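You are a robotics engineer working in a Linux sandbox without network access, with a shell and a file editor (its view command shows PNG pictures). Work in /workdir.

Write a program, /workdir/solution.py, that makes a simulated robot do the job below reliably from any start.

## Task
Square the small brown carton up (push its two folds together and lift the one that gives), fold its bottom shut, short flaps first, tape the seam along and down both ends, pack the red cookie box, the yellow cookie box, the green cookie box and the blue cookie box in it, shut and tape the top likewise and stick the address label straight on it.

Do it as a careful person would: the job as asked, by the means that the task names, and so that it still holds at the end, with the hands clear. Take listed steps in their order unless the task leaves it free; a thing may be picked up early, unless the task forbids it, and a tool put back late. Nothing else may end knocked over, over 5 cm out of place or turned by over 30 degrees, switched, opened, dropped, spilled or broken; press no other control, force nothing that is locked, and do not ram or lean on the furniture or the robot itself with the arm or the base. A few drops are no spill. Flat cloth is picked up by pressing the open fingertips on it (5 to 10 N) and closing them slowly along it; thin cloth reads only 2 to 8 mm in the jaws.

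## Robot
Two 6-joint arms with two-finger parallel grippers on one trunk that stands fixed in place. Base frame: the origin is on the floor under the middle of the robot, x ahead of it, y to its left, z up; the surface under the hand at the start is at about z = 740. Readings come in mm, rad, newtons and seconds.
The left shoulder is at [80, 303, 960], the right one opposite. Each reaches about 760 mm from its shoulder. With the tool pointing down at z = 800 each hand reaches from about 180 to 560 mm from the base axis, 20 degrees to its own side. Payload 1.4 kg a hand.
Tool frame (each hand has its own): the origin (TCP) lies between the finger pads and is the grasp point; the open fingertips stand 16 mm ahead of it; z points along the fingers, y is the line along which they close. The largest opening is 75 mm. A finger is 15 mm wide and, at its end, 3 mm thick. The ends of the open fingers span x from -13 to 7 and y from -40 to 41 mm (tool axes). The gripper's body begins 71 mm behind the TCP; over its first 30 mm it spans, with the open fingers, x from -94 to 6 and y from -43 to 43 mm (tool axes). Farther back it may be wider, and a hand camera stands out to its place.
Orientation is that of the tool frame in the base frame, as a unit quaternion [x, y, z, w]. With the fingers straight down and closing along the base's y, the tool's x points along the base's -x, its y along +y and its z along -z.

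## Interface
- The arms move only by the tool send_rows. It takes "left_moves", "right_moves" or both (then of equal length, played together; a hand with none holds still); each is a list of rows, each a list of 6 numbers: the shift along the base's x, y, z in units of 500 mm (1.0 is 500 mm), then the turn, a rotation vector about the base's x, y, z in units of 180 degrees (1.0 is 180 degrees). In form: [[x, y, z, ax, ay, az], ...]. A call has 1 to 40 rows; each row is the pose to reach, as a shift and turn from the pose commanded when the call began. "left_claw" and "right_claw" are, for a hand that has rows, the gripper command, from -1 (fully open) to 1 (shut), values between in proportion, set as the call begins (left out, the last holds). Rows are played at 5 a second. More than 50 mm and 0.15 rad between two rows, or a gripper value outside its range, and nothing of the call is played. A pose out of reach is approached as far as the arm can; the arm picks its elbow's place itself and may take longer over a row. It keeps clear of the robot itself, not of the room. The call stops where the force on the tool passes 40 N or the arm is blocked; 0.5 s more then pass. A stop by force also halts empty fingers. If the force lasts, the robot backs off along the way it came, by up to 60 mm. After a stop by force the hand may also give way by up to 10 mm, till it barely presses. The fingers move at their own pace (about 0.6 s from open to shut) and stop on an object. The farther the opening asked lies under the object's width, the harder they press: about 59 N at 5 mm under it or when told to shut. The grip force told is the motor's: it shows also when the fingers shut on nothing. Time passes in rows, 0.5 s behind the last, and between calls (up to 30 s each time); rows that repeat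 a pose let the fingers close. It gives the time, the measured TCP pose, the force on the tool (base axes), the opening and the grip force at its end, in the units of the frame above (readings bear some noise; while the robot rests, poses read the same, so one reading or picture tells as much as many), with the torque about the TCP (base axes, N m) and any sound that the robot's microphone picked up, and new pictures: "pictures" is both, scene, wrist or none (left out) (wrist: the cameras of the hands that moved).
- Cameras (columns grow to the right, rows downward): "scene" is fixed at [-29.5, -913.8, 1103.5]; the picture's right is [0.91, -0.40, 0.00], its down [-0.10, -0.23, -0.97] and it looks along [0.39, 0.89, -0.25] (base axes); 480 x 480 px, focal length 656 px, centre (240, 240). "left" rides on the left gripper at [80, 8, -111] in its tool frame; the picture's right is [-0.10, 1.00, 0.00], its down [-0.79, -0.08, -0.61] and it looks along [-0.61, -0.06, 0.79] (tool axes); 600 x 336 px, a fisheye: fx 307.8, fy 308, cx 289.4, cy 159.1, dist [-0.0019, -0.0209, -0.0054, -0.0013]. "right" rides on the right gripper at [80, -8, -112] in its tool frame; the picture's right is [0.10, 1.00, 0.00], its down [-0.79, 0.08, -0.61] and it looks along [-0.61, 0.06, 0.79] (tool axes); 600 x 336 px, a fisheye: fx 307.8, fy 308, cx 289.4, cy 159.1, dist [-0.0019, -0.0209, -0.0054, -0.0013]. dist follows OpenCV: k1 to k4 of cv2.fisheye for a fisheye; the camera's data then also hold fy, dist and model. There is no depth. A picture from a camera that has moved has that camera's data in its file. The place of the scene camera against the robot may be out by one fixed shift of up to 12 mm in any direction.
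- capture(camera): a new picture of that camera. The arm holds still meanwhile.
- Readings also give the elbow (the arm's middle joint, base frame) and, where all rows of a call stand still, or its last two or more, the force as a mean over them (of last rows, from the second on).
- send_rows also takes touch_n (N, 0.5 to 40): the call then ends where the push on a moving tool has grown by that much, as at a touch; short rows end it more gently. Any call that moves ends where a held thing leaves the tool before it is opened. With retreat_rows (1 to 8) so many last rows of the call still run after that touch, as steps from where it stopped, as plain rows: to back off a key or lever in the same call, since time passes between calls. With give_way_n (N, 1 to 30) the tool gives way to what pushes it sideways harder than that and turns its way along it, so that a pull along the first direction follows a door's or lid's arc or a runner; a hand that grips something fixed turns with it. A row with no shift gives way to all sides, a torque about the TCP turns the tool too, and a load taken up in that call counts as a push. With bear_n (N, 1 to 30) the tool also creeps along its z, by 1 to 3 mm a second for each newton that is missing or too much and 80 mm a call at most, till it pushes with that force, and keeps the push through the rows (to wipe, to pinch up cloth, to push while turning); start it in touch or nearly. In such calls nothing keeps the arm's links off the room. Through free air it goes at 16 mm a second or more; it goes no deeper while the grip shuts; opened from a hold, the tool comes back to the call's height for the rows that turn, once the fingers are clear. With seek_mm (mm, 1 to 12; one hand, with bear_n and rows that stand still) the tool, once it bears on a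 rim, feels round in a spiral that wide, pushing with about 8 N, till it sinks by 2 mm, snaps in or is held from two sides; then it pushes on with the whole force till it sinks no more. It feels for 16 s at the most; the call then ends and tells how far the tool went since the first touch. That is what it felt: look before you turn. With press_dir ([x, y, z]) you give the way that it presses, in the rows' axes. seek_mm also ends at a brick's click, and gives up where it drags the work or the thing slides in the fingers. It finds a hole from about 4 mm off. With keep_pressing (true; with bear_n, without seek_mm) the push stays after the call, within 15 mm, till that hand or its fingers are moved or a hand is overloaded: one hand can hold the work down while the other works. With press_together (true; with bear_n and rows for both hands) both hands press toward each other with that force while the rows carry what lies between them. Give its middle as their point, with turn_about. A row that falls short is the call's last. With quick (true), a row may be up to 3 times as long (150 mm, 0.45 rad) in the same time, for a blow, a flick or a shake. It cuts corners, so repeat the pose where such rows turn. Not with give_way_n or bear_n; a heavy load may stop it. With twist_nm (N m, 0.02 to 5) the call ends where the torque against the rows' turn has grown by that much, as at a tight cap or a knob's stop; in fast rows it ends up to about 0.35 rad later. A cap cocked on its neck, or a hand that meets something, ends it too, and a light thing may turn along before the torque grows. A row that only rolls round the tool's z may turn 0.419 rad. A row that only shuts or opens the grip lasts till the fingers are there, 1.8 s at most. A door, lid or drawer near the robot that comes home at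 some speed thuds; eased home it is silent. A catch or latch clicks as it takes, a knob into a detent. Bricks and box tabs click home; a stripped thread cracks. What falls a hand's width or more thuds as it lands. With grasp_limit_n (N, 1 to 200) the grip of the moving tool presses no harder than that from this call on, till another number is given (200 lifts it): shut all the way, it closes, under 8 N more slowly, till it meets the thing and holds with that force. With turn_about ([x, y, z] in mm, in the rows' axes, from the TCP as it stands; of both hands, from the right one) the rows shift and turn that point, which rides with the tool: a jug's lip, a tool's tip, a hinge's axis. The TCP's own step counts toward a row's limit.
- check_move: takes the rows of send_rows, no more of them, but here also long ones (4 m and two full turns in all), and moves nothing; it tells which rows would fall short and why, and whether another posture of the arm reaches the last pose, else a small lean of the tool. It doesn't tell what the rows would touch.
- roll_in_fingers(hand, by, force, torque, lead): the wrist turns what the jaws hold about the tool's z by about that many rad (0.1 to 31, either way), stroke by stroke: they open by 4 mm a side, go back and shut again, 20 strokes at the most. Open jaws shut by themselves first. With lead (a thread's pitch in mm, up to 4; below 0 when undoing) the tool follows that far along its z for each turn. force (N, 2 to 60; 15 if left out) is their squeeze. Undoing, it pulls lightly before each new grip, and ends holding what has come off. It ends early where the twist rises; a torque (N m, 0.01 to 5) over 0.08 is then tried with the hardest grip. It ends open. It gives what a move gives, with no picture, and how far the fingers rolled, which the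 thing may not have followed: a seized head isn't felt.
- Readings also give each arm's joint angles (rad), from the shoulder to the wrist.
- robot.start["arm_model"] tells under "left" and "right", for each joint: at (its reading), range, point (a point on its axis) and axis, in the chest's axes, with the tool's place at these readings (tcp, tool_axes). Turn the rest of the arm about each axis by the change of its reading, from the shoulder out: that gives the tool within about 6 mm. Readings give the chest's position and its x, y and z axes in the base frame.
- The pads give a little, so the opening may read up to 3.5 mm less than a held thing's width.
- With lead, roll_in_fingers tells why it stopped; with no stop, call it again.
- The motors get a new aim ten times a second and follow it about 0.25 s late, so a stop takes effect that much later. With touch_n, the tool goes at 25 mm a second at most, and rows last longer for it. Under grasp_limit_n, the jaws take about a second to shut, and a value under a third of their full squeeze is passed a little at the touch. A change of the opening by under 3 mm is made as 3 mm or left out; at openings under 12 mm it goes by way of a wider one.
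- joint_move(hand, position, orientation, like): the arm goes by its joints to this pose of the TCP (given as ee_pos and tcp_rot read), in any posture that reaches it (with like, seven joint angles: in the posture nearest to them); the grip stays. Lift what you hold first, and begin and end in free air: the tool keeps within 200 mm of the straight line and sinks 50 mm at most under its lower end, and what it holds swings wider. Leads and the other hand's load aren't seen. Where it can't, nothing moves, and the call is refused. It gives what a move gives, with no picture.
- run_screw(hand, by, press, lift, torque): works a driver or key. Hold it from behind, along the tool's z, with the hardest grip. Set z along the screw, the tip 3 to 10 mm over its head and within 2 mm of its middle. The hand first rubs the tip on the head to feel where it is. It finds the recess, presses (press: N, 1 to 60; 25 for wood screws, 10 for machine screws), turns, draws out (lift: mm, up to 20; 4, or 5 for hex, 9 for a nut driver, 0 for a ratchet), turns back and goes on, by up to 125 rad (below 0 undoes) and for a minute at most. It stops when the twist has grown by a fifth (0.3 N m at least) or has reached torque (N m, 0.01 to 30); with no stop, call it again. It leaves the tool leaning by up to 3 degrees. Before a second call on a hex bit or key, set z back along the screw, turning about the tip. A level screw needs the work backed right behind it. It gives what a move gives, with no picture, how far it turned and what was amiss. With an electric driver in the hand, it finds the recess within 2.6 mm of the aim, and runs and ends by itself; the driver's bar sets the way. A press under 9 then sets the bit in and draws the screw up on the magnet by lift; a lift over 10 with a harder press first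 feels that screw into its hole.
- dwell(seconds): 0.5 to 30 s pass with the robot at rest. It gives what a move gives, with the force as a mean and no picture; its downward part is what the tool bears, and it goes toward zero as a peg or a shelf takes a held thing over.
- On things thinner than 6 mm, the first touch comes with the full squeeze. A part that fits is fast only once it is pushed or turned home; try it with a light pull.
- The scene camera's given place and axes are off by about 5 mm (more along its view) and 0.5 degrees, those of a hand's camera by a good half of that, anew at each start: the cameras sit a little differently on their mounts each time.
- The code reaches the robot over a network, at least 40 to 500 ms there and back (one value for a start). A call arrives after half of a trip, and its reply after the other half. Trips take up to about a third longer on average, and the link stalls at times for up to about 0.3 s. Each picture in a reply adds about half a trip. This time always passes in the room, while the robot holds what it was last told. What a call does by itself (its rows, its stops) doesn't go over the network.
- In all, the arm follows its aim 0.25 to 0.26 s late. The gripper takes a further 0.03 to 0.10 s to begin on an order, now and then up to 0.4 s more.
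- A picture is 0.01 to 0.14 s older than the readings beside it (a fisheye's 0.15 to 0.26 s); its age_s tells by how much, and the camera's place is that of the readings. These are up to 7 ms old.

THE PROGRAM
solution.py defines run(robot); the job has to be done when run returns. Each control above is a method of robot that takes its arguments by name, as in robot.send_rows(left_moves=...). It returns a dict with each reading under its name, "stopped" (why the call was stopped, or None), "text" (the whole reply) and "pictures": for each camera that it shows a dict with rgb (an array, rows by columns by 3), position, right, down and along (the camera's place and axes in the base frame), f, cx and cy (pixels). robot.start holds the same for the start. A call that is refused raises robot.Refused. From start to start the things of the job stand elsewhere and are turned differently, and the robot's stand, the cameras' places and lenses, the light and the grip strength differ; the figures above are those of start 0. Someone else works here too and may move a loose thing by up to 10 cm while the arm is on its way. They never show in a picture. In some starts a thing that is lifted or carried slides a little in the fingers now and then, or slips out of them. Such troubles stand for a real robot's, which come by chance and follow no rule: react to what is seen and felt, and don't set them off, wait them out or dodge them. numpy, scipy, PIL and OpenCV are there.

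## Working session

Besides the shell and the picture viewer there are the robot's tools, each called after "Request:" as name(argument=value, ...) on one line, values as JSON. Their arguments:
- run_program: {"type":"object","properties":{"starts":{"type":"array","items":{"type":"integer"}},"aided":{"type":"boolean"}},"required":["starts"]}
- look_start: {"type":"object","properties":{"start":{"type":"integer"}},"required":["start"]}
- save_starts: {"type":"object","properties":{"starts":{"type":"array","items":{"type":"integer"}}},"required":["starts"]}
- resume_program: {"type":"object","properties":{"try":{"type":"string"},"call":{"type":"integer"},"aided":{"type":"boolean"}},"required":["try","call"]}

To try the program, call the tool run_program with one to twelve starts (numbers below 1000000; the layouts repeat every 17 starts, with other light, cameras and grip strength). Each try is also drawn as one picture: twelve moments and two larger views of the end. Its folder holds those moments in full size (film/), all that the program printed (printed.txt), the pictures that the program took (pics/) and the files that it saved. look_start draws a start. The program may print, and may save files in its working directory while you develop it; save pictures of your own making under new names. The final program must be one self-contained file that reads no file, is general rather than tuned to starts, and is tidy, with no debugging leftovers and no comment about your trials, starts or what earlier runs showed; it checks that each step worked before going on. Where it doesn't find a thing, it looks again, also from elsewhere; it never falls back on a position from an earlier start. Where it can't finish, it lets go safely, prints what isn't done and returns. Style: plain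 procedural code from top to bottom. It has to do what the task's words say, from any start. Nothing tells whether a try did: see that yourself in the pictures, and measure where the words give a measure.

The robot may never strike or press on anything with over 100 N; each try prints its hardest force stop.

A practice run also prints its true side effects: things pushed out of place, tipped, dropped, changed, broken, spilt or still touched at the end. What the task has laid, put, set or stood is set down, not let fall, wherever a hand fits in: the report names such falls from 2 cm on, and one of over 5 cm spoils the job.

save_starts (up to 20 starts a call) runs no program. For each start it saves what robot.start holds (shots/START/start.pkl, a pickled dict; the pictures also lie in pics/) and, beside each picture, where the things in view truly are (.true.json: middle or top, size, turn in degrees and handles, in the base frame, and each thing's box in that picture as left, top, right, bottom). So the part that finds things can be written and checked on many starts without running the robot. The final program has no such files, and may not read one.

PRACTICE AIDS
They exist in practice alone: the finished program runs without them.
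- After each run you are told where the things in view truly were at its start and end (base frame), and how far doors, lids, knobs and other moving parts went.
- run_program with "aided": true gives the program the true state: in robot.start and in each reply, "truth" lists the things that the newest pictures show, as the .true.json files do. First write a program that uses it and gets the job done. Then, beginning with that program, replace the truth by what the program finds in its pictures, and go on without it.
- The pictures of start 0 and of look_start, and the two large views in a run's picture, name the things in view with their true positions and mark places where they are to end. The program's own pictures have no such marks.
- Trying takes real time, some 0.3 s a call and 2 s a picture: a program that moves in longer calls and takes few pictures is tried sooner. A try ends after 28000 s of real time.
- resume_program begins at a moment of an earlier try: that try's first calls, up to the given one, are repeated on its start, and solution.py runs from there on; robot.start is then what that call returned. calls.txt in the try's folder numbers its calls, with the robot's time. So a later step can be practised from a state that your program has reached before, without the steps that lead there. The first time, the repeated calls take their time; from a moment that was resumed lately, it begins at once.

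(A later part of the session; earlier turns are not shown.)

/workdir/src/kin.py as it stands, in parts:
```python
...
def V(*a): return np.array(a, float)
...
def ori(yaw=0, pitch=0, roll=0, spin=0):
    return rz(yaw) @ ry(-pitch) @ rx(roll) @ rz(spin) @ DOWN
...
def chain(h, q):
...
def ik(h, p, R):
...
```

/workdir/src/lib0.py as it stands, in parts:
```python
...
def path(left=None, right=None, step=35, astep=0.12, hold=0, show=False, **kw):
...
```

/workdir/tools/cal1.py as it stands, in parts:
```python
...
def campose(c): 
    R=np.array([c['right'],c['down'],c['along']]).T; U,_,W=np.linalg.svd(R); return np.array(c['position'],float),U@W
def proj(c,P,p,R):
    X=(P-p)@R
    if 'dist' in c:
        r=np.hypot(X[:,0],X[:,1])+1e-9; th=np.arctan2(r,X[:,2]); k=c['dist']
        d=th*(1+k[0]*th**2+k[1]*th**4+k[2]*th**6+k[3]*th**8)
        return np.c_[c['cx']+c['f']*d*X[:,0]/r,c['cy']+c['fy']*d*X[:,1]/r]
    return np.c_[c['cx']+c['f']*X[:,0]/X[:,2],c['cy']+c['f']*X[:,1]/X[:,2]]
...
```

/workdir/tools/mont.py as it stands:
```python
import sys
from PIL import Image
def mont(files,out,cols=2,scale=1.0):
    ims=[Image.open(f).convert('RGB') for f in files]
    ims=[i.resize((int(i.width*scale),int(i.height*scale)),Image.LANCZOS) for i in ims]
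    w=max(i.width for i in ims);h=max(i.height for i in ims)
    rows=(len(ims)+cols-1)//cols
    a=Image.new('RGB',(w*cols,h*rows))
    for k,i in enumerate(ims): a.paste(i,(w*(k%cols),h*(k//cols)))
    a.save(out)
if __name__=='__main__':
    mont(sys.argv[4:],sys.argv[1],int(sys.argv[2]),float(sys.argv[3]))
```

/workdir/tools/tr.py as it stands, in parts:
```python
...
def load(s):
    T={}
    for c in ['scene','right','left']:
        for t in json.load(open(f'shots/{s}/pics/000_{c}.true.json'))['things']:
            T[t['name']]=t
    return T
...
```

Request:
run_program(starts=[2,7,8,9,10,12,13,15,16], aided=true)

```text
start 2: the program ran to its end; ended at 19 s after 5 calls; force stops 0; side effects: none; picture: runs/020_start2/film.png
truly, at the start (base frame, mm): red cookie box middle [-13.0, 564.0, 759.0], turned 147.0 degrees; small brown carton inside top [215.0, 206.0, 818.0], turned -31.0 degrees; yellow cookie box middle [354.0, 467.0, 759.0], turned -42.0 degrees; green cookie box middle [190.0, 652.0, 759.0], turned 44.0 degrees; blue cookie box middle [161.0, 486.0, 759.0], turned 8.0 degrees; address label middle [701.0, 141.0, 815.0], turned -42.0 degrees; small brown carton back bottom flap middle [322.0, 92.0, 750.0], turned to 0.0 degrees (shut 90.0, open 0.0); small brown carton back wall middle [366.0, 168.0, 750.0], turned to 178.0 degrees (shut 90.0, open 0.0); small brown carton front bottom flap middle [193.0, 169.0, 741.0], turned to 0.0 degrees (shut 90.0, open 0.0); small brown carton left bottom flap middle [173.0, 184.0, 748.0], turned to 0.0 degrees (shut 90.0, open 0.0); red tape gun middle [501.0, 62.0, 769.0], turned 53.0 degrees; small brown carton left wall middle [216.0, 257.0, 748.0], turned to 2.0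 degrees (shut 90.0, open 0.0); small brown carton back top flap middle [411.0, 243.0, 750.0], turned to 0.0 degrees (shut 90.0, open 0.0); small brown carton left top flap middle [259.0, 330.0, 748.0], turned to 0.0 degrees (shut 90.0, open 0.0); small brown carton front top flap middle [282.0, 320.0, 741.0], turned to 0.0 degrees (shut 90.0, open 0.0); carton leaflet middle [567.0, 513.0, 873.0], turned -45.0 degrees
truly, at the end (base frame, mm): small brown carton middle [237.0, 244.0, 741.0], turned -31.0 degrees; red cookie box middle [-13.0, 564.0, 759.0], turned 147.0 degrees; small brown carton inside top [215.0, 206.0, 818.0], turned -31.0 degrees; yellow cookie box middle [354.0, 467.0, 759.0], turned -42.0 degrees; green cookie box middle [190.0, 652.0, 759.0], turned 44.0 degrees; blue cookie box middle [161.0, 486.0, 759.0], turned 8.0 degrees; address label middle [701.0, 141.0, 815.0], turned -42.0 degrees; small brown carton left top flap middle [259.0, 330.0, 748.0], turned to 0.0 degrees (shut 90.0, open 0.0); small brown carton front top flap middle [282.0, 320.0, 741.0], turned to 0.0 degrees (shut 90.0, open 0.0); small brown carton left wall middle [216.0, 257.0, 748.0], turned to 2.0 degrees (shut 90.0, open 0.0); small brown carton back top flap middle [411.0, 243.0, 750.0], turned to 0.0 degrees (shut 90.0, open 0.0); small brown carton back wall middle [366.0, 168.0, 750.0], turned to 178.0 degrees (shut 90.0, open 0.0); small brown carton left bottom flap middle [173.0, 184.0, 748.0], turned to 0.0 degrees (shut 90.0, open 0.0); small brown carton front bottom flap middle [193.0, 169.0, 741.0], turned to 0.0 degrees (shut 90.0, open 0.0); carton leaflet middle [567.0, 513.0, 873.0], turned -45.0 degrees; small brown carton back bottom flap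 middle [322.0, 92.0, 750.0], turned to 0.0 degrees (shut 90.0, open 0.0)
truly, parts that move: small brown carton back bottom flap turns from 90 (shut) to 0 (open) degrees: 0 at the start, 0 to 0 on the way, 0 at the end; small brown carton back wall turns from 90 (shut) to 0 (open) degrees: 178 at the start, 178 to 178 on the way, 178 at the end; small brown carton front bottom flap turns from 90 (shut) to 0 (open) degrees: 0 at the start, 0 to 0 on the way, 0 at the end; small brown carton left bottom flap turns from 90 (shut) to 0 (open) degrees: 0 at the start, 0 to 0 on the way, 0 at the end; small brown carton left wall turns from 90 (shut) to 0 (open) degrees: 2 at the start, 2 to 2 on the way, 2 at the end; small brown carton back top flap turns from 90 (shut) to 0 (open) degrees: 0 at the start, 0 to 0 on the way, 0 at the end; small brown carton left top flap turns from 90 (shut) to 0 (open) degrees: 0 at the start, 0 to 0 on the way, 0 at the end; small brown carton front top flap turns from 90 (shut) to 0 (open) degrees: 0 at the start, 0 to 0 on the way, 0 at the end
calls 5

start 7: the program ran to its end; ended at 16 s after 5 calls; force stops 0; side effects: none; picture: runs/020_start7/film.png
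truly, at the start (base frame, mm): small brown carton middle [285.0, 96.0, 741.0], turned -95.0 degrees; red cookie box middle [230.0, 405.0, 759.0], turned -48.0 degrees; small brown carton inside top [241.0, 100.0, 818.0], turned -95.0 degrees; yellow cookie box middle [247.0, 292.0, 759.0], turned -172.0 degrees; green cookie box middle [467.0, 402.0, 759.0], turned 163.0 degrees; blue cookie box middle [483.0, 228.0, 759.0], turned 123.0 degrees; address label middle [501.0, -419.0, 815.0], turned -78.0 degrees; small brown carton back wall middle [272.0, -54.0, 750.0], turned to 178.0 degrees (shut 90.0, open 0.0); small brown carton left wall middle [287.0, 121.0, 748.0], turned to 2.0 degrees (shut 90.0, open 0.0); small brown carton back bottom flap middle [184.0, -46.0, 750.0], turned to 0.0 degrees (shut 90.0, open 0.0); small brown carton front bottom flap middle [197.0, 103.0, 741.0], turned to 0.0 degrees (shut 90.0, open 0.0); small brown carton left bottom flap middle [203.0, 128.0, 748.0], turned to 0.0 degrees (shut 90.0, open 0.0); small brown carton back top flap middle [359.0, -61.0, 750.0], turned to 0.0 degrees (shut 90.0, open 0.0); small brown carton front top flap middle [373.0, 88.0, 741.0], turned to 0.0 degrees (shut 90.0, open 0.0); small brown carton left top flap middle [371.0, 113.0, 748.0], turned to 0.0 degrees (shut 90.0, open 0.0); red tape gun middle [357.0, -254.0, 769.0], turned 12.0 degrees
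truly, at the end (base frame, mm): small brown carton middle [285.0, 96.0, 741.0], turned -95.0 degrees; red cookie box middle [230.0, 405.0, 759.0], turned -48.0 degrees; small brown carton inside top [241.0, 100.0, 818.0], turned -95.0 degrees; yellow cookie box middle [247.0, 292.0, 759.0], turned -172.0 degrees; green cookie box middle [467.0, 402.0, 759.0], turned 163.0 degrees; blue cookie box middle [483.0, 228.0, 759.0], turned 123.0 degrees; address label middle [501.0, -419.0, 815.0], turned -78.0 degrees; red tape gun middle [357.0, -254.0, 769.0], turned 12.0 degrees; small brown carton left wall middle [287.0, 121.0, 748.0], turned to 2.0 degrees (shut 90.0, open 0.0); small brown carton left top flap middle [371.0, 113.0, 748.0], turned to 0.0 degrees (shut 90.0, open 0.0); small brown carton left bottom flap middle [203.0, 128.0, 748.0], turned to 0.0 degrees (shut 90.0, open 0.0); small brown carton front top flap middle [373.0, 88.0, 741.0], turned to 0.0 degrees (shut 90.0, open 0.0); label feeder middle [527.0, -414.0, 777.0], turned -78.0 degrees; small brown carton front bottom flap middle [197.0, 103.0, 741.0], turned to 0.0 degrees (shut 90.0, open 0.0); small brown carton back top flap middle [359.0, -61.0, 750.0], turned to 0.0 degrees (shut 90.0, open 0.0); small brown carton back wall middle [272.0, -54.0, 750.0], turned to 178.0 degrees (shut 90.0, open 0.0)
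truly, parts that move: small brown carton back wall turns from 90 (shut) to 0 (open) degrees: 178 at the start, 178 to 178 on the way, 178 at the end; small brown carton left wall turns from 90 (shut) to 0 (open) degrees: 2 at the start, 2 to 2 on the way, 2 at the end; small brown carton back bottom flap turns from 90 (shut) to 0 (open) degrees: 0 at the start, 0 to 0 on the way, 0 at the end; small brown carton front bottom flap turns from 90 (shut) to 0 (open) degrees: 0 at the start, 0 to 0 on the way, 0 at the end; small brown carton left bottom flap turns from 90 (shut) to 0 (open) degrees: 0 at the start, 0 to 0 on the way, 0 at the end; small brown carton back top flap turns from 90 (shut) to 0 (open) degrees: 0 at the start, 0 to 0 on the way, 0 at the end; small brown carton front top flap turns from 90 (shut) to 0 (open) degrees: 0 at the start, 0 to 0 on the way, 0 at the end; small brown carton left top flap turns from 90 (shut) to 0 (open) degrees: 0 at the start, 0 to 0 on the way, 0 at the end
#5 l at [ 316.1  326.2 1069.5] err [ 16.1  -3.8 -30.5] [5.2 9.1 0.4] F [ 2.3  0.8 -1. ] op 75.0
#5 r at [ 301.6 -328.6 1099.5] err [ 1.6  1.4 -0.5] [-1.2  1.2  0.6] F [ 0.6 -1.5 -0.5] op 75.0
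    stopped in row 18 (left hand): the arm was blocked (forearm on something outside); the commanded pose is now the measured one the left forearm leant on something, up to 41 N:  hardest press of base, trunk or arm so far: 41 N
calls 5

start 8: the program ran to its end; ended at 17 s after 5 calls; force stops 0; side effects: none; picture: runs/020_start8/film.png
truly, at the start (base frame, mm): red cookie box middle [408.0, 445.0, 759.0], turned 2.0 degrees; small brown carton inside top [445.0, 28.0, 818.0], turned 96.0 degrees; yellow cookie box middle [539.0, 376.0, 759.0], turned 101.0 degrees; green cookie box middle [653.0, 314.0, 759.0], turned -131.0 degrees; blue cookie box middle [600.0, 201.0, 759.0], turned -85.0 degrees; address label middle [549.0, -397.0, 815.0], turned -99.0 degrees; small brown carton left top flap middle [319.0, -10.0, 748.0], turned to 0.0 degrees (shut 90.0, open 0.0); small brown carton front top flap middle [313.0, 14.0, 741.0], turned to 0.0 degrees (shut 90.0, open 0.0); small brown carton left wall middle [403.0, -1.0, 748.0], turned to 2.0 degrees (shut 90.0, open 0.0); small brown carton left bottom flap middle [487.0, 7.0, 748.0], turned to 0.0 degrees (shut 90.0, open 0.0); small brown carton back top flap middle [297.0, 163.0, 750.0], turned to 0.0 degrees (shut 90.0, open 0.0); small brown carton front bottom flap middle [488.0, 33.0, 741.0], turned to 0.0 degrees (shut 90.0, open 0.0); small brown carton right top flap middle [298.0, 189.0, 744.0], turned to -0.0 degrees (shut 90.0, open 0.0); small brown carton back wall middle [385.0, 173.0, 750.0], turned to 178.0 degrees (shut 90.0, open 0.0); red tape gun middle [464.0, -268.0, 769.0], turned -1.0 degrees; small brown carton right wall middle [382.0, 198.0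, 744.0], turned to 2.0 degrees (shut 90.0, open 0.0)
truly, at the end (base frame, mm): red cookie box middle [408.0, 445.0, 759.0], turned 2.0 degrees; small brown carton inside top [445.0, 28.0, 818.0], turned 96.0 degrees; yellow cookie box middle [539.0, 376.0, 759.0], turned 101.0 degrees; green cookie box middle [653.0, 314.0, 759.0], turned -131.0 degrees; blue cookie box middle [600.0, 201.0, 759.0], turned -85.0 degrees; address label middle [549.0, -397.0, 815.0], turned -99.0 degrees; red tape gun middle [464.0, -268.0, 769.0], turned -1.0 degrees; small brown carton right top flap middle [298.0, 189.0, 744.0], turned to -0.0 degrees (shut 90.0, open 0.0); small brown carton back top flap middle [297.0, 163.0, 750.0], turned to 0.0 degrees (shut 90.0, open 0.0); small brown carton right wall middle [382.0, 198.0, 744.0], turned to 2.0 degrees (shut 90.0, open 0.0); small brown carton back wall middle [385.0, 173.0, 750.0], turned to 178.0 degrees (shut 90.0, open 0.0); label feeder middle [575.0, -401.0, 777.0], turned -99.0 degrees; small brown carton right bottom flap middle [466.0, 206.0, 744.0], turned to -0.0 degrees (shut 90.0, open 0.0); small brown carton back bottom flap middle [472.0, 182.0, 750.0], turned to 0.0 degrees (shut 90.0, open 0.0)
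truly, parts that move: small brown carton left top flap turns from 90 (shut) to 0 (open) degrees: 0 at the start, 0 to 0 on the way, 0 at the end; small brown carton front top flap turns from 90 (shut) to 0 (open) degrees: 0 at the start, 0 to 0 on the way, 0 at the end; small brown carton left wall turns from 90 (shut) to 0 (open) degrees: 2 at the start, 2 to 2 on the way, 2 at the end; small brown carton left bottom flap turns from 90 (shut) to 0 (open) degrees: 0 at the start, 0 to 0 on the way, 0 at the end; small brown carton back top flap turns from 90 (shut) to 0 (open) degrees: 0 at the start, 0 to 0 on the way, 0 at the end; small brown carton front bottom flap turns from 90 (shut) to 0 (open) degrees: 0 at the start, 0 to 0 on the way, 0 at the end; small brown carton right top flap turns from 90 (shut) to 0 (open) degrees: -0 at the start, -0 to -0 on the way, -0 at the end; small brown carton back wall turns from 90 (shut) to 0 (open) degrees: 178 at the start, 178 to 178 on the way, 178 at the end
calls 5

start 9: the program ran to its end; ended at 19 s after 5 calls; force stops 0; side effects: none; picture: runs/020_start9/film.png
truly, at the start (base frame, mm): small brown carton middle [252.0, 149.0, 741.0], turned -69.0 degrees; red cookie box middle [446.0, 135.0, 759.0], turned -79.0 degrees; small brown carton inside top [210.0, 133.0, 818.0], turned -69.0 degrees; yellow cookie box middle [372.0, 458.0, 759.0], turned 85.0 degrees; green cookie box middle [231.0, 376.0, 759.0], turned 103.0 degrees; blue cookie box middle [443.0, 349.0, 759.0], turned -116.0 degrees; address label middle [517.0, -407.0, 815.0], turned -87.0 degrees; small brown carton back wall middle [305.0, 8.0, 750.0], turned to 178.0 degrees (shut 90.0, open 0.0);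 small brown carton back bottom flap middle [222.0, -22.0, 750.0], turned to 0.0 degrees (shut 90.0, open 0.0); small brown carton back top flap middle [387.0, 39.0, 750.0], turned to 0.0 degrees (shut 90.0, open 0.0); small brown carton front bottom flap middle [170.0, 118.0, 741.0], turned to 0.0 degrees (shut 90.0, open 0.0); small brown carton left wall middle [243.0, 172.0, 748.0], turned to 2.0 degrees (shut 90.0, open 0.0); small brown carton left bottom flap middle [164.0, 143.0, 748.0], turned to 0.0 degrees (shut 90.0, open 0.0); small brown carton left top flap middle [322.0, 202.0, 748.0], turned to 0.0 degrees (shut 90.0, open 0.0); small brown carton front top flap middle [334.0, 180.0, 741.0], turned to 0.0 degrees (shut 90.0, open 0.0); red tape gun middle [422.0, -230.0, 769.0], turned 8.0 degrees
truly, at the end (base frame, mm): small brown carton middle [252.0, 149.0, 741.0], turned -69.0 degrees; red cookie box middle [446.0, 135.0, 759.0], turned -79.0 degrees; small brown carton inside top [210.0, 133.0, 818.0], turned -69.0 degrees; yellow cookie box middle [372.0, 458.0, 759.0], turned 85.0 degrees; green cookie box middle [231.0, 376.0, 759.0], turned 103.0 degrees; blue cookie box middle [443.0, 349.0, 759.0], turned -116.0 degrees; address label middle [517.0, -407.0, 815.0], turned -87.0 degrees; small brown carton left top flap middle [322.0, 202.0, 748.0], turned to 0.0 degrees (shut 90.0, open 0.0); small brown carton left wall middle [243.0, 172.0, 748.0], turned to 2.0 degrees (shut 90.0, open 0.0); small brown carton front top flap middle [334.0, 180.0, 741.0], turned to 0.0 degrees (shut 90.0, open 0.0); red tape gun middle [422.0, -230.0, 769.0], turned 8.0 degrees; small brown carton left bottom flap middle [164.0, 143.0, 748.0], turned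 to 0.0 degrees (shut 90.0, open 0.0); label feeder middle [543.0, -406.0, 777.0], turned -87.0 degrees; small brown carton front bottom flap middle [170.0, 118.0, 741.0], turned to 0.0 degrees (shut 90.0, open 0.0)
truly, parts that move: small brown carton back wall turns from 90 (shut) to 0 (open) degrees: 178 at the start, 178 to 178 on the way, 178 at the end; small brown carton back bottom flap turns from 90 (shut) to 0 (open) degrees: 0 at the start, 0 to 0 on the way, 0 at the end; small brown carton back top flap turns from 90 (shut) to 0 (open) degrees: 0 at the start, 0 to 0 on the way, 0 at the end; small brown carton front bottom flap turns from 90 (shut) to 0 (open) degrees: 0 at the start, 0 to 0 on the way, 0 at the end; small brown carton left wall turns from 90 (shut) to 0 (open) degrees: 2 at the start, 2 to 2 on the way, 2 at the end; small brown carton left bottom flap turns from 90 (shut) to 0 (open) degrees: 0 at the start, 0 to 0 on the way, 0 at the end; small brown carton left top flap turns from 90 (shut) to 0 (open) degrees: 0 at the start, 0 to 0 on the way, 0 at the end; small brown carton front top flap turns from 90 (shut) to 0 (open) degrees: 0 at the start, 0 to 0 on the way, 0 at the end
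calls 5

start 10: the program ran to its end; ended at 17 s after 5 calls; force stops 0; side effects: none; picture: runs/020_start10/film.png
truly, at the start (base frame, mm): small brown carton middle [260.0, 84.0, 741.0], turned -86.0 degrees; red cookie box middle [291.0, 331.0, 759.0], turned -126.0 degrees; small brown carton inside top [216.0, 81.0, 818.0], turned -86.0 degrees; yellow cookie box middle [413.0, 270.0, 759.0], turned 12.0 degrees; green cookie box middle [478.0, 423.0, 759.0], turned 8.0 degrees; blue cookie box middle [320.0, 503.0, 759.0], turned -155.0 degrees; address label middle [465.0, -407.0, 815.0], turned -97.0 degrees; small brown carton back wall middle [271.0, -65.0, 750.0], turned to 178.0 degrees (shut 90.0, open 0.0); small brown carton left wall middle [259.0, 110.0, 748.0], turned to 2.0 degrees (shut 90.0, open 0.0); small brown carton back top flap middle [359.0, -59.0, 750.0], turned to 0.0 degrees (shut 90.0, open 0.0); small brown carton back bottom flap middle [183.0, -71.0, 750.0], turned to 0.0 degrees (shut 90.0, open 0.0); small brown carton front top flap middle [348.0, 91.0, 741.0], turned to 0.0 degrees (shut 90.0, open 0.0); small brown carton left top flap middle [343.0, 116.0, 748.0], turned to 0.0 degrees (shut 90.0, open 0.0); small brown carton front bottom flap middle [173.0, 78.0, 741.0], turned to 0.0 degrees (shut 90.0, open 0.0); small brown carton left bottom flap middle [174.0, 103.0, 748.0], turned to 0.0 degrees (shut 90.0, open 0.0); red tape gun middle [339.0, -252.0, 769.0], turned 4.0 degrees
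truly, at the end (base frame, mm): small brown carton middle [260.0, 84.0, 741.0], turned -86.0 degrees; red cookie box middle [291.0, 331.0, 759.0], turned -126.0 degrees; small brown carton inside top [216.0, 81.0, 818.0], turned -86.0 degrees; yellow cookie box middle [413.0, 270.0, 759.0], turned 12.0 degrees; green cookie box middle [478.0, 423.0, 759.0], turned 8.0 degrees; blue cookie box middle [320.0, 503.0, 759.0], turned -155.0 degrees; address label middle [465.0, -407.0, 815.0], turned -97.0 degrees; red tape gun middle [339.0, -252.0, 769.0], turned 4.0 degrees; label feeder middle [491.0, -410.0, 777.0], turned -97.0 degrees; small brown carton left top flap middle [343.0, 116.0, 748.0], turned to 0.0 degrees (shut 90.0, open 0.0); small brown carton left wall middle [259.0, 110.0, 748.0], turned to 2.0 degrees (shut 90.0, open 0.0); small brown carton front top flap middle [348.0, 91.0, 741.0], turned to 0.0 degrees (shut 90.0, open 0.0); small brown carton left bottom flap middle [174.0, 103.0, 748.0], turned to 0.0 degrees (shut 90.0, open 0.0); small brown carton back wall middle [271.0, -65.0, 750.0], turned to 178.0 degrees (shut 90.0, open 0.0)
truly, parts that move: small brown carton back wall turns from 90 (shut) to 0 (open) degrees: 178 at the start, 178 to 178 on the way, 178 at the end; small brown carton left wall turns from 90 (shut) to 0 (open) degrees: 2 at the start, 2 to 2 on the way, 2 at the end; small brown carton back top flap turns from 90 (shut) to 0 (open) degrees: 0 at the start, 0 to 0 on the way, 0 at the end; small brown carton back bottom flap turns from 90 (shut) to 0 (open) degrees: 0 at the start, 0 to 0 on the way, 0 at the end; small brown carton front top flap turns from 90 (shut) to 0 (open) degrees: 0 at the start,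 0 to 0 on the way, 0 at the end; small brown carton left top flap turns from 90 (shut) to 0 (open) degrees: 0 at the start, 0 to 0 on the way, 0 at the end; small brown carton front bottom flap turns from 90 (shut) to 0 (open) degrees: 0 at the start, 0 to 0 on the way, 0 at the end; small brown carton left bottom flap turns from 90 (shut) to 0 (open) degrees: 0 at the start, 0 to 0 on the way, 0 at the end
calls 5

start 12: the program ran to its end; ended at 18 s after 5 calls; force stops 0; side effects: none; picture: runs/020_start12/film.png
truly, at the start (base frame, mm): red cookie box middle [352.0, 433.0, 759.0], turned -135.0 degrees; small brown carton inside top [435.0, 97.0, 818.0], turned -109.0 degrees; yellow cookie box middle [339.0, 313.0, 759.0], turned -168.0 degrees; green cookie box middle [564.0, 278.0, 759.0], turned 126.0 degrees; blue cookie box middle [532.0, 473.0, 759.0], turned -77.0 degrees; address label middle [574.0, -381.0, 815.0], turned -87.0 degrees; small brown carton back bottom flap middle [345.0, -31.0, 750.0], turned to 0.0 degrees (shut 90.0, open 0.0); small brown carton back wall middle [428.0, -60.0, 750.0], turned to 178.0 degrees (shut 90.0, open 0.0); small brown carton front bottom flap middle [394.0, 111.0, 741.0], turned to 0.0 degrees (shut 90.0, open 0.0); small brown carton left bottom flap middle [406.0, 133.0, 748.0], turned to 0.0 degrees (shut 90.0, open 0.0); small brown carton back top flap middle [511.0, -89.0, 750.0], turned to 0.0 degrees (shut 90.0, open 0.0); small brown carton left wall middle [485.0, 106.0, 748.0], turned to 2.0 degrees (shut 90.0, open 0.0); small brown carton front top flap middle [560.0, 53.0, 741.0], turned to 0.0 degrees (shut 90.0, open 0.0); small brown carton left top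 flap middle [565.0, 78.0, 748.0], turned to 0.0 degrees (shut 90.0, open 0.0); red tape gun middle [539.0, -241.0, 769.0], turned 15.0 degrees
truly, at the end (base frame, mm): small brown carton middle [477.0, 82.0, 741.0], turned -109.0 degrees; red cookie box middle [352.0, 433.0, 759.0], turned -135.0 degrees; small brown carton inside top [435.0, 97.0, 818.0], turned -109.0 degrees; yellow cookie box middle [339.0, 313.0, 759.0], turned -168.0 degrees; green cookie box middle [564.0, 278.0, 759.0], turned 126.0 degrees; blue cookie box middle [532.0, 473.0, 759.0], turned -77.0 degrees; address label middle [574.0, -381.0, 815.0], turned -87.0 degrees; small brown carton left bottom flap middle [406.0, 133.0, 748.0], turned to 0.0 degrees (shut 90.0, open 0.0); small brown carton front bottom flap middle [394.0, 111.0, 741.0], turned to 0.0 degrees (shut 90.0, open 0.0); red tape gun middle [539.0, -241.0, 769.0], turned 15.0 degrees; small brown carton left wall middle [485.0, 106.0, 748.0], turned to 2.0 degrees (shut 90.0, open 0.0); label feeder middle [600.0, -380.0, 777.0], turned -87.0 degrees; small brown carton back wall middle [428.0, -60.0, 750.0], turned to 178.0 degrees (shut 90.0, open 0.0); small brown carton right top flap middle [499.0, -111.0, 744.0], turned to -0.0 degrees (shut 90.0, open 0.0); small brown carton back bottom flap middle [345.0, -31.0, 750.0], turned to 0.0 degrees (shut 90.0, open 0.0); small brown carton back top flap middle [511.0, -89.0, 750.0], turned to 0.0 degrees (shut 90.0, open 0.0)
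truly, parts that move: small brown carton back bottom flap turns from 90 (shut) to 0 (open) degrees: 0 at the start, 0 to 0 on the way, 0 at the end; small brown carton back wall turns from 90 (shut) to 0 (open) degrees: 178 at the start, 178 to 178 on the way, 178 at the end; small brown carton front bottom flap turns from 90 (shut) to 0 (open) degrees: 0 at the start, 0 to 0 on the way, 0 at the end; small brown carton left bottom flap turns from 90 (shut) to 0 (open) degrees: 0 at the start, 0 to 0 on the way, 0 at the end; small brown carton back top flap turns from 90 (shut) to 0 (open) degrees: 0 at the start, 0 to 0 on the way, 0 at the end; small brown carton left wall turns from 90 (shut) to 0 (open) degrees: 2 at the start, 2 to 2 on the way, 2 at the end; small brown carton front top flap turns from 90 (shut) to 0 (open) degrees: 0 at the start, 0 to 0 on the way, 0 at the end; small brown carton left top flap turns from 90 (shut) to 0 (open) degrees: 0 at the start, 0 to 0 on the way, 0 at the end
#5 l at [ 335.8  307.2 1046.9] err [ 35.8 -22.8 -53.1] [17.6 24.6 -7.2] F [ 4.1  0.3 -1.2] op 74.9
#5 r at [ 326.  -302.  1076.9] err [ 26.   28.  -23.1] [-14.8  17.3  10.6] F [-1.4  0.7 -0.6] op 74.9
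    stopped in row 17 (left hand): the arm was blocked (forearm on something outside); the commanded pose is now the measured one the left forearm leant on something, up to 58 N:  hardest press of base, trunk or arm so far: 58 N
calls 5

start 13: the program ran to its end; ended at 16 s after 5 calls; force stops 0; side effects: none; picture: runs/020_start13/film.png
truly, at the start (base frame, mm): small brown carton middle [306.0, 25.0, 741.0], turned -93.0 degrees; red cookie box middle [293.0, 355.0, 759.0], turned -42.0 degrees; small brown carton inside top [261.0, 28.0, 818.0], turned -93.0 degrees; yellow cookie box middle [232.0, 238.0, 759.0], turned 28.0 degrees; green cookie box middle [424.0, 297.0, 759.0], turned 36.0 degrees; blue cookie box middle [438.0, 177.0, 759.0], turned 68.0 degrees; address label middle [369.0, -458.0, 815.0], turned -93.0 degrees; small brown carton back wall middle [299.0, -124.0, 750.0], turned to 178.0 degrees (shut 90.0, open 0.0); small brown carton back bottom flap middle [211.0, -120.0, 750.0], turned to 0.0 degrees (shut 90.0, open 0.0); small brown carton front bottom flap middle [218.0, 30.0, 741.0], turned to 0.0 degrees (shut 90.0, open 0.0); small brown carton left wall middle [307.0, 51.0, 748.0], turned to 2.0 degrees (shut 90.0, open 0.0); small brown carton left bottom flap middle [223.0, 55.0, 748.0], turned to 0.0 degrees (shut 90.0, open 0.0); small brown carton back top flap middle [387.0, -128.0, 750.0], turned to 0.0 degrees (shut 90.0, open 0.0); small brown carton front top flap middle [394.0, 21.0, 741.0], turned to 0.0 degrees (shut 90.0, open 0.0); small brown carton left top flap middle [392.0, 47.0, 748.0], turned to 0.0 degrees (shut 90.0, open 0.0); red tape gun middle [298.0, -331.0, 769.0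], turned 7.0 degrees
truly, at the end (base frame, mm): small brown carton middle [306.0, 25.0, 741.0], turned -93.0 degrees; red cookie box middle [293.0, 355.0, 759.0], turned -42.0 degrees; small brown carton inside top [261.0, 28.0, 818.0], turned -93.0 degrees; yellow cookie box middle [232.0, 238.0, 759.0], turned 28.0 degrees; green cookie box middle [424.0, 297.0, 759.0], turned 36.0 degrees; blue cookie box middle [438.0, 177.0, 759.0], turned 68.0 degrees; address label middle [369.0, -458.0, 815.0], turned -93.0 degrees; red tape gun middle [298.0, -331.0, 769.0], turned 7.0 degrees; label feeder middle [395.0, -459.0, 777.0], turned -93.0 degrees; small brown carton back wall middle [299.0, -124.0, 750.0], turned to 178.0 degrees (shut 90.0, open 0.0); small brown carton back top flap middle [387.0, -128.0, 750.0], turned to 0.0 degrees (shut 90.0, open 0.0); small brown carton left wall middle [307.0, 51.0, 748.0], turned to 2.0 degrees (shut 90.0, open 0.0); small brown carton back bottom flap middle [211.0, -120.0, 750.0], turned to 0.0 degrees (shut 90.0, open 0.0); small brown carton left top flap middle [392.0, 47.0, 748.0], turned to 0.0 degrees (shut 90.0, open 0.0); small brown carton left bottom flap middle [223.0, 55.0, 748.0], turned to 0.0 degrees (shut 90.0, open 0.0); small brown carton front top flap middle [394.0, 21.0, 741.0], turned to 0.0 degrees (shut 90.0, open 0.0)
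truly, parts that move: small brown carton back wall turns from 90 (shut) to 0 (open) degrees: 178 at the start, 178 to 178 on the way, 178 at the end; small brown carton back bottom flap turns from 90 (shut) to 0 (open) degrees: 0 at the start, 0 to 0 on the way, 0 at the end; small brown carton front bottom flap turns from 90 (shut) to 0 (open) degrees: 0 at the start, 0 to 0 on the way, 0 at the end; small brown carton left wall turns from 90 (shut) to 0 (open) degrees: 2 at the start, 2 to 2 on the way, 2 at the end; small brown carton left bottom flap turns from 90 (shut) to 0 (open) degrees: 0 at the start, 0 to 0 on the way, 0 at the end; small brown carton back top flap turns from 90 (shut) to 0 (open) degrees: 0 at the start, 0 to 0 on the way, 0 at the end; small brown carton front top flap turns from 90 (shut) to 0 (open) degrees: 0 at the start, 0 to 0 on the way, 0 at the end; small brown carton left top flap turns from 90 (shut) to 0 (open) degrees: 0 at the start, 0 to 0 on the way, 0 at the end
#5 l at [ 331.2  310.4 1053.4] err [ 31.2 -19.6 -46.6] [14.4 20.2 -7.1] F [ 1.7  0.4 -2.5] op 75.1
#5 r at [ 319.9 -309.2 1082. ] err [ 19.9  20.8 -18. ] [-11.7  13.1   8. ] F [-1.1  0.2 -0.7] op 75.1
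    stopped in row 18 (left hand): the arm was blocked (forearm on something outside); the commanded pose is now the measured one the left forearm leant on something, up to 44 N:  hardest press of base, trunk or arm so far: 43 N
calls 5

start 15: the program ran to its end; ended at 16 s after 5 calls; force stops 0; side effects: none; picture: runs/020_start15/film.png
truly, at the start (base frame, mm): red cookie box middle [353.0, 408.0, 759.0], turned 174.0 degrees; small brown carton inside top [568.0, 25.0, 818.0], turned 178.0 degrees; yellow cookie box middle [440.0, 176.0, 759.0], turned 9.0 degrees; green cookie box middle [467.0, 403.0, 759.0], turned 161.0 degrees; blue cookie box middle [617.0, 220.0, 759.0], turned 152.0 degrees; address label middle [573.0, -374.0, 815.0], turned -85.0 degrees; small brown carton right top flap middle [388.0, -97.0, 744.0], turned to -0.0 degrees (shut 90.0, open 0.0); small brown carton right bottom flap middle [395.0, 72.0, 744.0], turned to -0.0 degrees (shut 90.0, open 0.0); small brown carton back bottom flap middle [420.0, 74.0, 750.0], turned to 0.0 degrees (shut 90.0, open 0.0); small brown carton right wall middle [391.0, -12.0, 744.0], turned to 2.0 degrees (shut 90.0, open 0.0); small brown carton back top flap middle [413.0, -101.0, 750.0], turned to 0.0 degrees (shut 90.0, open 0.0); small brown carton back wall middle [416.0, -13.0, 750.0], turned to 178.0 degrees (shut 90.0, open 0.0); small brown carton front bottom flap middle [570.0, 68.0, 741.0], turned to 0.0 degrees (shut 90.0, open 0.0); red tape gun middle [486.0, -257.0, 769.0], turned 15.0 degrees; small brown carton left bottom flap middle [595.0, 64.0, 748.0], turned to 0.0 degrees (shut 90.0, open 0.0); small brown carton front top flap middle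 [562.0, -107.0, 741.0], turned to 0.0 degrees (shut 90.0, open 0.0)
truly, at the end (base frame, mm): red cookie box middle [353.0, 408.0, 759.0], turned 174.0 degrees; small brown carton inside top [568.0, 25.0, 818.0], turned 178.0 degrees; yellow cookie box middle [440.0, 176.0, 759.0], turned 9.0 degrees; green cookie box middle [467.0, 403.0, 759.0], turned 161.0 degrees; blue cookie box middle [617.0, 220.0, 759.0], turned 152.0 degrees; address label middle [573.0, -374.0, 815.0], turned -85.0 degrees; red tape gun middle [486.0, -257.0, 769.0], turned 15.0 degrees; small brown carton back bottom flap middle [420.0, 74.0, 750.0], turned to 0.0 degrees (shut 90.0, open 0.0); small brown carton right bottom flap middle [395.0, 72.0, 744.0], turned to -0.0 degrees (shut 90.0, open 0.0); small brown carton back top flap middle [413.0, -101.0, 750.0], turned to 0.0 degrees (shut 90.0, open 0.0); small brown carton right top flap middle [388.0, -97.0, 744.0], turned to -0.0 degrees (shut 90.0, open 0.0); label feeder middle [599.0, -371.0, 777.0], turned -85.0 degrees
truly, parts that move: small brown carton right top flap turns from 90 (shut) to 0 (open) degrees: -0 at the start, -0 to -0 on the way, -0 at the end; small brown carton right bottom flap turns from 90 (shut) to 0 (open) degrees: -0 at the start, -0 to -0 on the way, -0 at the end; small brown carton back bottom flap turns from 90 (shut) to 0 (open) degrees: 0 at the start, 0 to 0 on the way, 0 at the end; small brown carton right wall turns from 90 (shut) to 0 (open) degrees: 2 at the start, 2 to 2 on the way, 2 at the end; small brown carton back top flap turns from 90 (shut) to 0 (open) degrees: 0 at the start, 0 to 0 on the way, 0 at the end; small brown carton back wall turns from 90 (shut) to 0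 (open) degrees: 178 at the start, 178 to 178 on the way, 178 at the end; small brown carton front bottom flap turns from 90 (shut) to 0 (open) degrees: 0 at the start, 0 to 0 on the way, 0 at the end; small brown carton left bottom flap turns from 90 (shut) to 0 (open) degrees: 0 at the start, 0 to 0 on the way, 0 at the end
#5 l at [ 315.1  328.7 1071.1] err [ 15.1  -1.3 -28.9] [4.8 8.2 0.9] F [1.1 0.8 0.5] op 75.0
#5 r at [ 300.9 -330.5 1100. ] err [ 0.9 -0.5  0. ] [-1.1  0.9  0.4] F [ 1.1 -0.1 -0.2] op 75.0
    stopped in row 18 (left hand): the arm was blocked; the commanded pose is now the measured one the left forearm leant on something, up to 42 N:  hardest press of base, trunk or arm so far: 40 N
calls 5

start 16: the program ran to its end; ended at 16 s after 5 calls; force stops 0; side effects: none; picture: runs/020_start16/film.png
truly, at the start (base frame, mm): red cookie box middle [495.0, 415.0, 759.0], turned -148.0 degrees; small brown carton inside top [418.0, 87.0, 818.0], turned -95.0 degrees; yellow cookie box middle [644.0, 333.0, 759.0], turned -137.0 degrees; green cookie box middle [387.0, 268.0, 759.0], turned 102.0 degrees; blue cookie box middle [680.0, -14.0, 759.0], turned 97.0 degrees; address label middle [550.0, -449.0, 815.0], turned -94.0 degrees; small brown carton back bottom flap middle [362.0, -59.0, 750.0], turned to 0.0 degrees (shut 90.0, open 0.0); small brown carton right bottom flap middle [363.0, -84.0, 744.0], turned to -0.0 degrees (shut 90.0, open 0.0); small brown carton back wall middle [449.0, -66.0, 750.0], turned to 178.0 degrees (shut 90.0, open 0.0); small brown carton right wall middle [447.0, -92.0, 744.0], turned to 2.0 degrees (shut 90.0, open 0.0); small brown carton front bottom flap middle [375.0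, 90.0, 741.0], turned to 0.0 degrees (shut 90.0, open 0.0); small brown carton left bottom flap middle [380.0, 115.0, 748.0], turned to 0.0 degrees (shut 90.0, open 0.0); small brown carton back top flap middle [537.0, -74.0, 750.0], turned to 0.0 degrees (shut 90.0, open 0.0); small brown carton right top flap middle [532.0, -99.0, 744.0], turned to -0.0 degrees (shut 90.0, open 0.0); small brown carton left wall middle [464.0, 108.0, 748.0], turned to 2.0 degrees (shut 90.0, open 0.0); small brown carton front top flap middle [550.0, 76.0, 741.0], turned to 0.0 degrees (shut 90.0, open 0.0)
truly, at the end (base frame, mm): small brown carton middle [462.0, 83.0, 741.0], turned -95.0 degrees; red cookie box middle [495.0, 415.0, 759.0], turned -148.0 degrees; yellow cookie box middle [644.0, 333.0, 759.0], turned -137.0 degrees; green cookie box middle [387.0, 268.0, 759.0], turned 102.0 degrees; blue cookie box middle [680.0, -14.0, 759.0], turned 97.0 degrees; address label middle [550.0, -449.0, 815.0], turned -94.0 degrees; red tape gun middle [483.0, -320.0, 769.0], turned 6.0 degrees; small brown carton left bottom flap middle [380.0, 115.0, 748.0], turned to 0.0 degrees (shut 90.0, open 0.0); small brown carton front bottom flap middle [375.0, 90.0, 741.0], turned to 0.0 degrees (shut 90.0, open 0.0); small brown carton right bottom flap middle [363.0, -84.0, 744.0], turned to -0.0 degrees (shut 90.0, open 0.0); small brown carton left wall middle [464.0, 108.0, 748.0], turned to 2.0 degrees (shut 90.0, open 0.0); label feeder middle [576.0, -451.0, 777.0], turned -94.0 degrees
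truly, parts that move: small brown carton back bottom flap turns from 90 (shut) to 0 (open) degrees: 0 at the start, 0 to 0 on the way, 0 at the end; small brown carton right bottom flap turns from 90 (shut) to 0 (open) degrees: -0 at the start, -0 to -0 on the way, -0 at the end; small brown carton back wall turns from 90 (shut) to 0 (open) degrees: 178 at the start, 178 to 178 on the way, 178 at the end; small brown carton right wall turns from 90 (shut) to 0 (open) degrees: 2 at the start, 2 to 2 on the way, 2 at the end; small brown carton front bottom flap turns from 90 (shut) to 0 (open) degrees: 0 at the start, 0 to 0 on the way, 0 at the end; small brown carton left bottom flap turns from 90 (shut) to 0 (open) degrees: 0 at the start, 0 to 0 on the way, 0 at the end; small brown carton back top flap turns from 90 (shut) to 0 (open) degrees: 0 at the start, 0 to 0 on the way, 0 at the end; small brown carton right top flap turns from 90 (shut) to 0 (open) degrees: -0 at the start, -0 to -0 on the way, -0 at the end
calls 5
```

```bash
ls /workdir/runs | tail -10
```

```text
019_start0
020_start10
020_start12
020_start13
020_start15
020_start16
020_start2
020_start7
020_start8
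020_start9
```

```bash
cd /workdir && python3 tools/mont.py view/a.png 4 1.1 runs/020_start{7,12,13,15}/film/11*.png runs/020_start{7,12,13,15}/film/10*.png; python3 - <<'E'
import sys; sys.path.insert(0,'src')
from kin import *
q0=ik('left',V(290,210,930),ori(-75,10)); q1=ik('left',V(300,330,1100),ori(30,95)); print(np.degrees(q0),np.degrees(q1))
for t in (0,.5,.8,.9,1): print(chain('left',q0+(q1-q0)*t)[2].round().tolist())
E
```

```text
[ 24.   -4.3 119.1  58.9  82.2 -50.6] [ 30.4 -62.7 158.4 -15.8 150.   -8.7]
[[60.0, 300.0, 960.0], [78.0, 292.0, 960.0], [60.0, 300.0, 1223.0], [286.0, 199.0, 1175.0], [294.0, 196.0, 1101.0], [295.0, 190.0, 1067.0]]
[[60.0, 300.0, 960.0], [78.0, 291.0, 960.0], [-52.0, 357.0, 1180.0], [172.0, 242.0, 1174.0], [225.0, 215.0, 1129.0], [255.0, 217.0, 1110.0]]
[[60.0, 300.0, 960.0], [77.0, 290.0, 960.0], [-102.0, 390.0, 1126.0], [118.0, 268.0, 1145.0], [182.0, 232.0, 1133.0], [215.0, 243.0, 1130.0]]
[[60.0, 300.0, 960.0], [77.0, 290.0, 960.0], [-114.0, 400.0, 1104.0], [103.0, 275.0, 1131.0], [167.0, 239.0, 1132.0], [200.0, 253.0, 1132.0]]
[[60.0, 300.0, 960.0], [77.0, 290.0, 960.0], [-125.0, 409.0, 1081.0], [90.0, 282.0, 1116.0], [153.0, 245.0, 1129.0], [184.0, 263.0, 1132.0]]
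```

View /workdir/view/a.png

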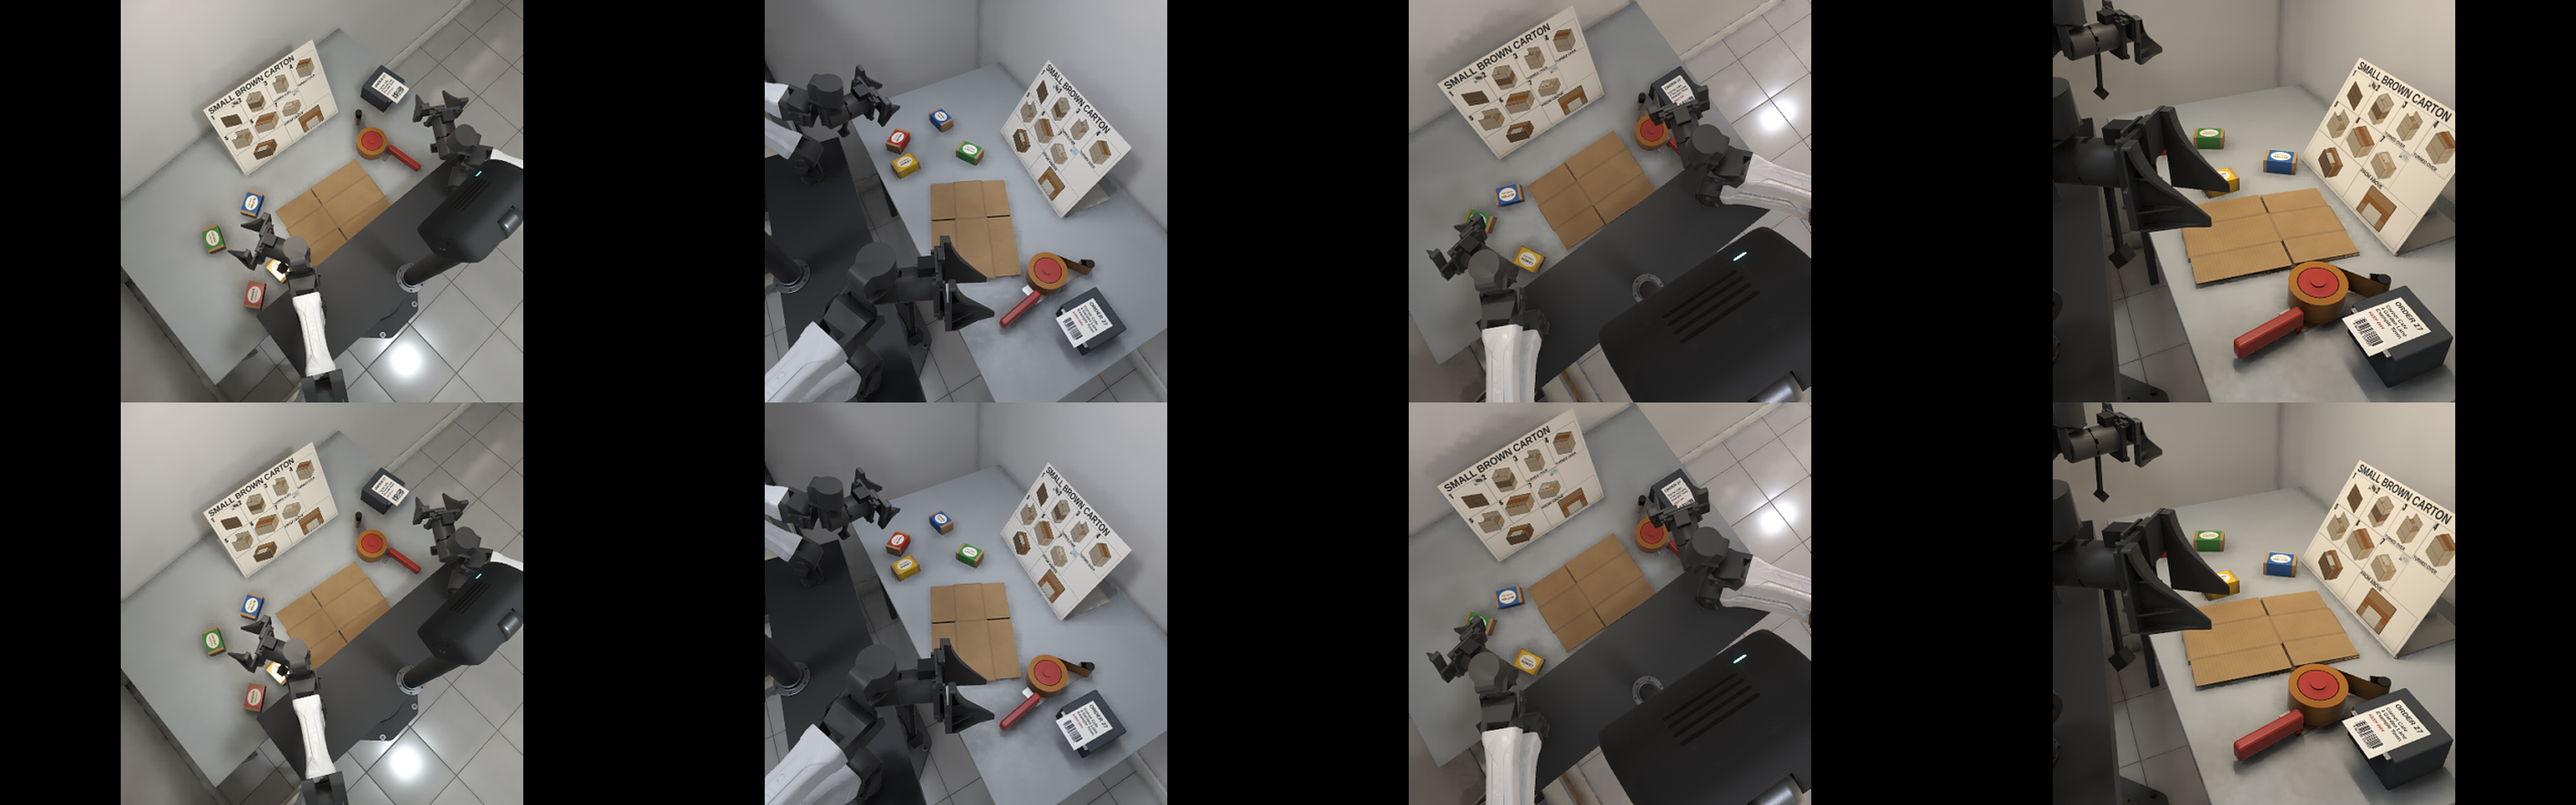

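```bash
cd /workdir
cat > tools/top.py <<'E'
from cal1 import *
import glob
ims=[]
for s in (2,7,8,9,10,12,13,15,16):
    out,T=pickle.load(open(f'/workdir/runs/020_start{s}/cal.pkl','rb'))
    k=0.42; Y,X=np.meshgrid(np.arange(750,-650,-1/k),np.arange(900,-100,-1/k)); P=np.c_[X.ravel(),Y.ravel(),np.full(X.size,740)]
    L=[]
    for h,c,r in out:
        p,R=campose(c); u=proj(c,P,p,R).reshape(*X.shape,2).astype(np.float32)
        im=cv2.remap(c['rgb'],u[...,0],u[...,1],cv2.INTER_LINEAR).astype(float)
        bad=(u[...,0]<25)|(u[...,0]>570)|(u[...,1]<0)|(u[...,1]>330)|((np.abs(u[...,0]-295)<175)&(u[...,1]>115)&((np.abs(u[...,0]-295)>60)|(u[...,1]>240)))
        im[bad]=np.nan; L.append(im)
    im=np.nan_to_num(np.nanmedian(L,0)).astype(np.uint8)
    for x in range(100,801,100):
        for y in range(-500,701,100): cv2.circle(im,(int((750-y)*k),int((900-x)*k)),2 if y==0 else 1,(255,0,0) if x!=400 else (0,0,255),-1)
    cv2.putText(im,str(s),(5,25),0,0.8,(0,255,0),2); ims.append(im)
    print(s,*['%s %s %s|'%(n[-7:],T[n]['centre'][:2],T[n]['yaw']) for n in ('c','carton leaflet','red tape gun','label feeder') if n in T])
cv2.imwrite('/workdir/view/a.png',np.vstack([np.hstack(ims[i:i+3]) for i in (0,3,6)])[...,::-1])
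E
cd tools && python3 top.py 2>&1 | grep -v -i warn
```

```text
  im=np.nan_to_num(np.nanmedian(L,0)).astype(np.uint8)
2 c [237.0, 244.0] -31.0| leaflet [567.0, 513.0] -45.0| ape gun [501.0, 62.0] 53.0|
7 c [285.0, 96.0] -95.0| ape gun [357.0, -254.0] 12.0|  feeder [527.0, -414.0] -78.0|
8 c [401.0, 24.0] 96.0| ape gun [464.0, -268.0] -1.0|  feeder [575.0, -401.0] -99.0|
9 c [252.0, 149.0] -69.0| ape gun [422.0, -230.0] 8.0|  feeder [543.0, -406.0] -87.0|
10 c [260.0, 84.0] -86.0| ape gun [339.0, -252.0] 4.0|  feeder [491.0, -410.0] -97.0|
12 c [477.0, 82.0] -109.0| ape gun [539.0, -241.0] 15.0|  feeder [600.0, -380.0] -87.0|
13 c [306.0, 25.0] -93.0| ape gun [298.0, -331.0] 7.0|  feeder [395.0, -459.0] -93.0|
15 ape gun [486.0, -257.0] 15.0|  feeder [599.0, -371.0] -85.0|
16 c [462.0, 83.0] -95.0| ape gun [483.0, -320.0] 6.0|  feeder [576.0, -451.0] -94.0|
```

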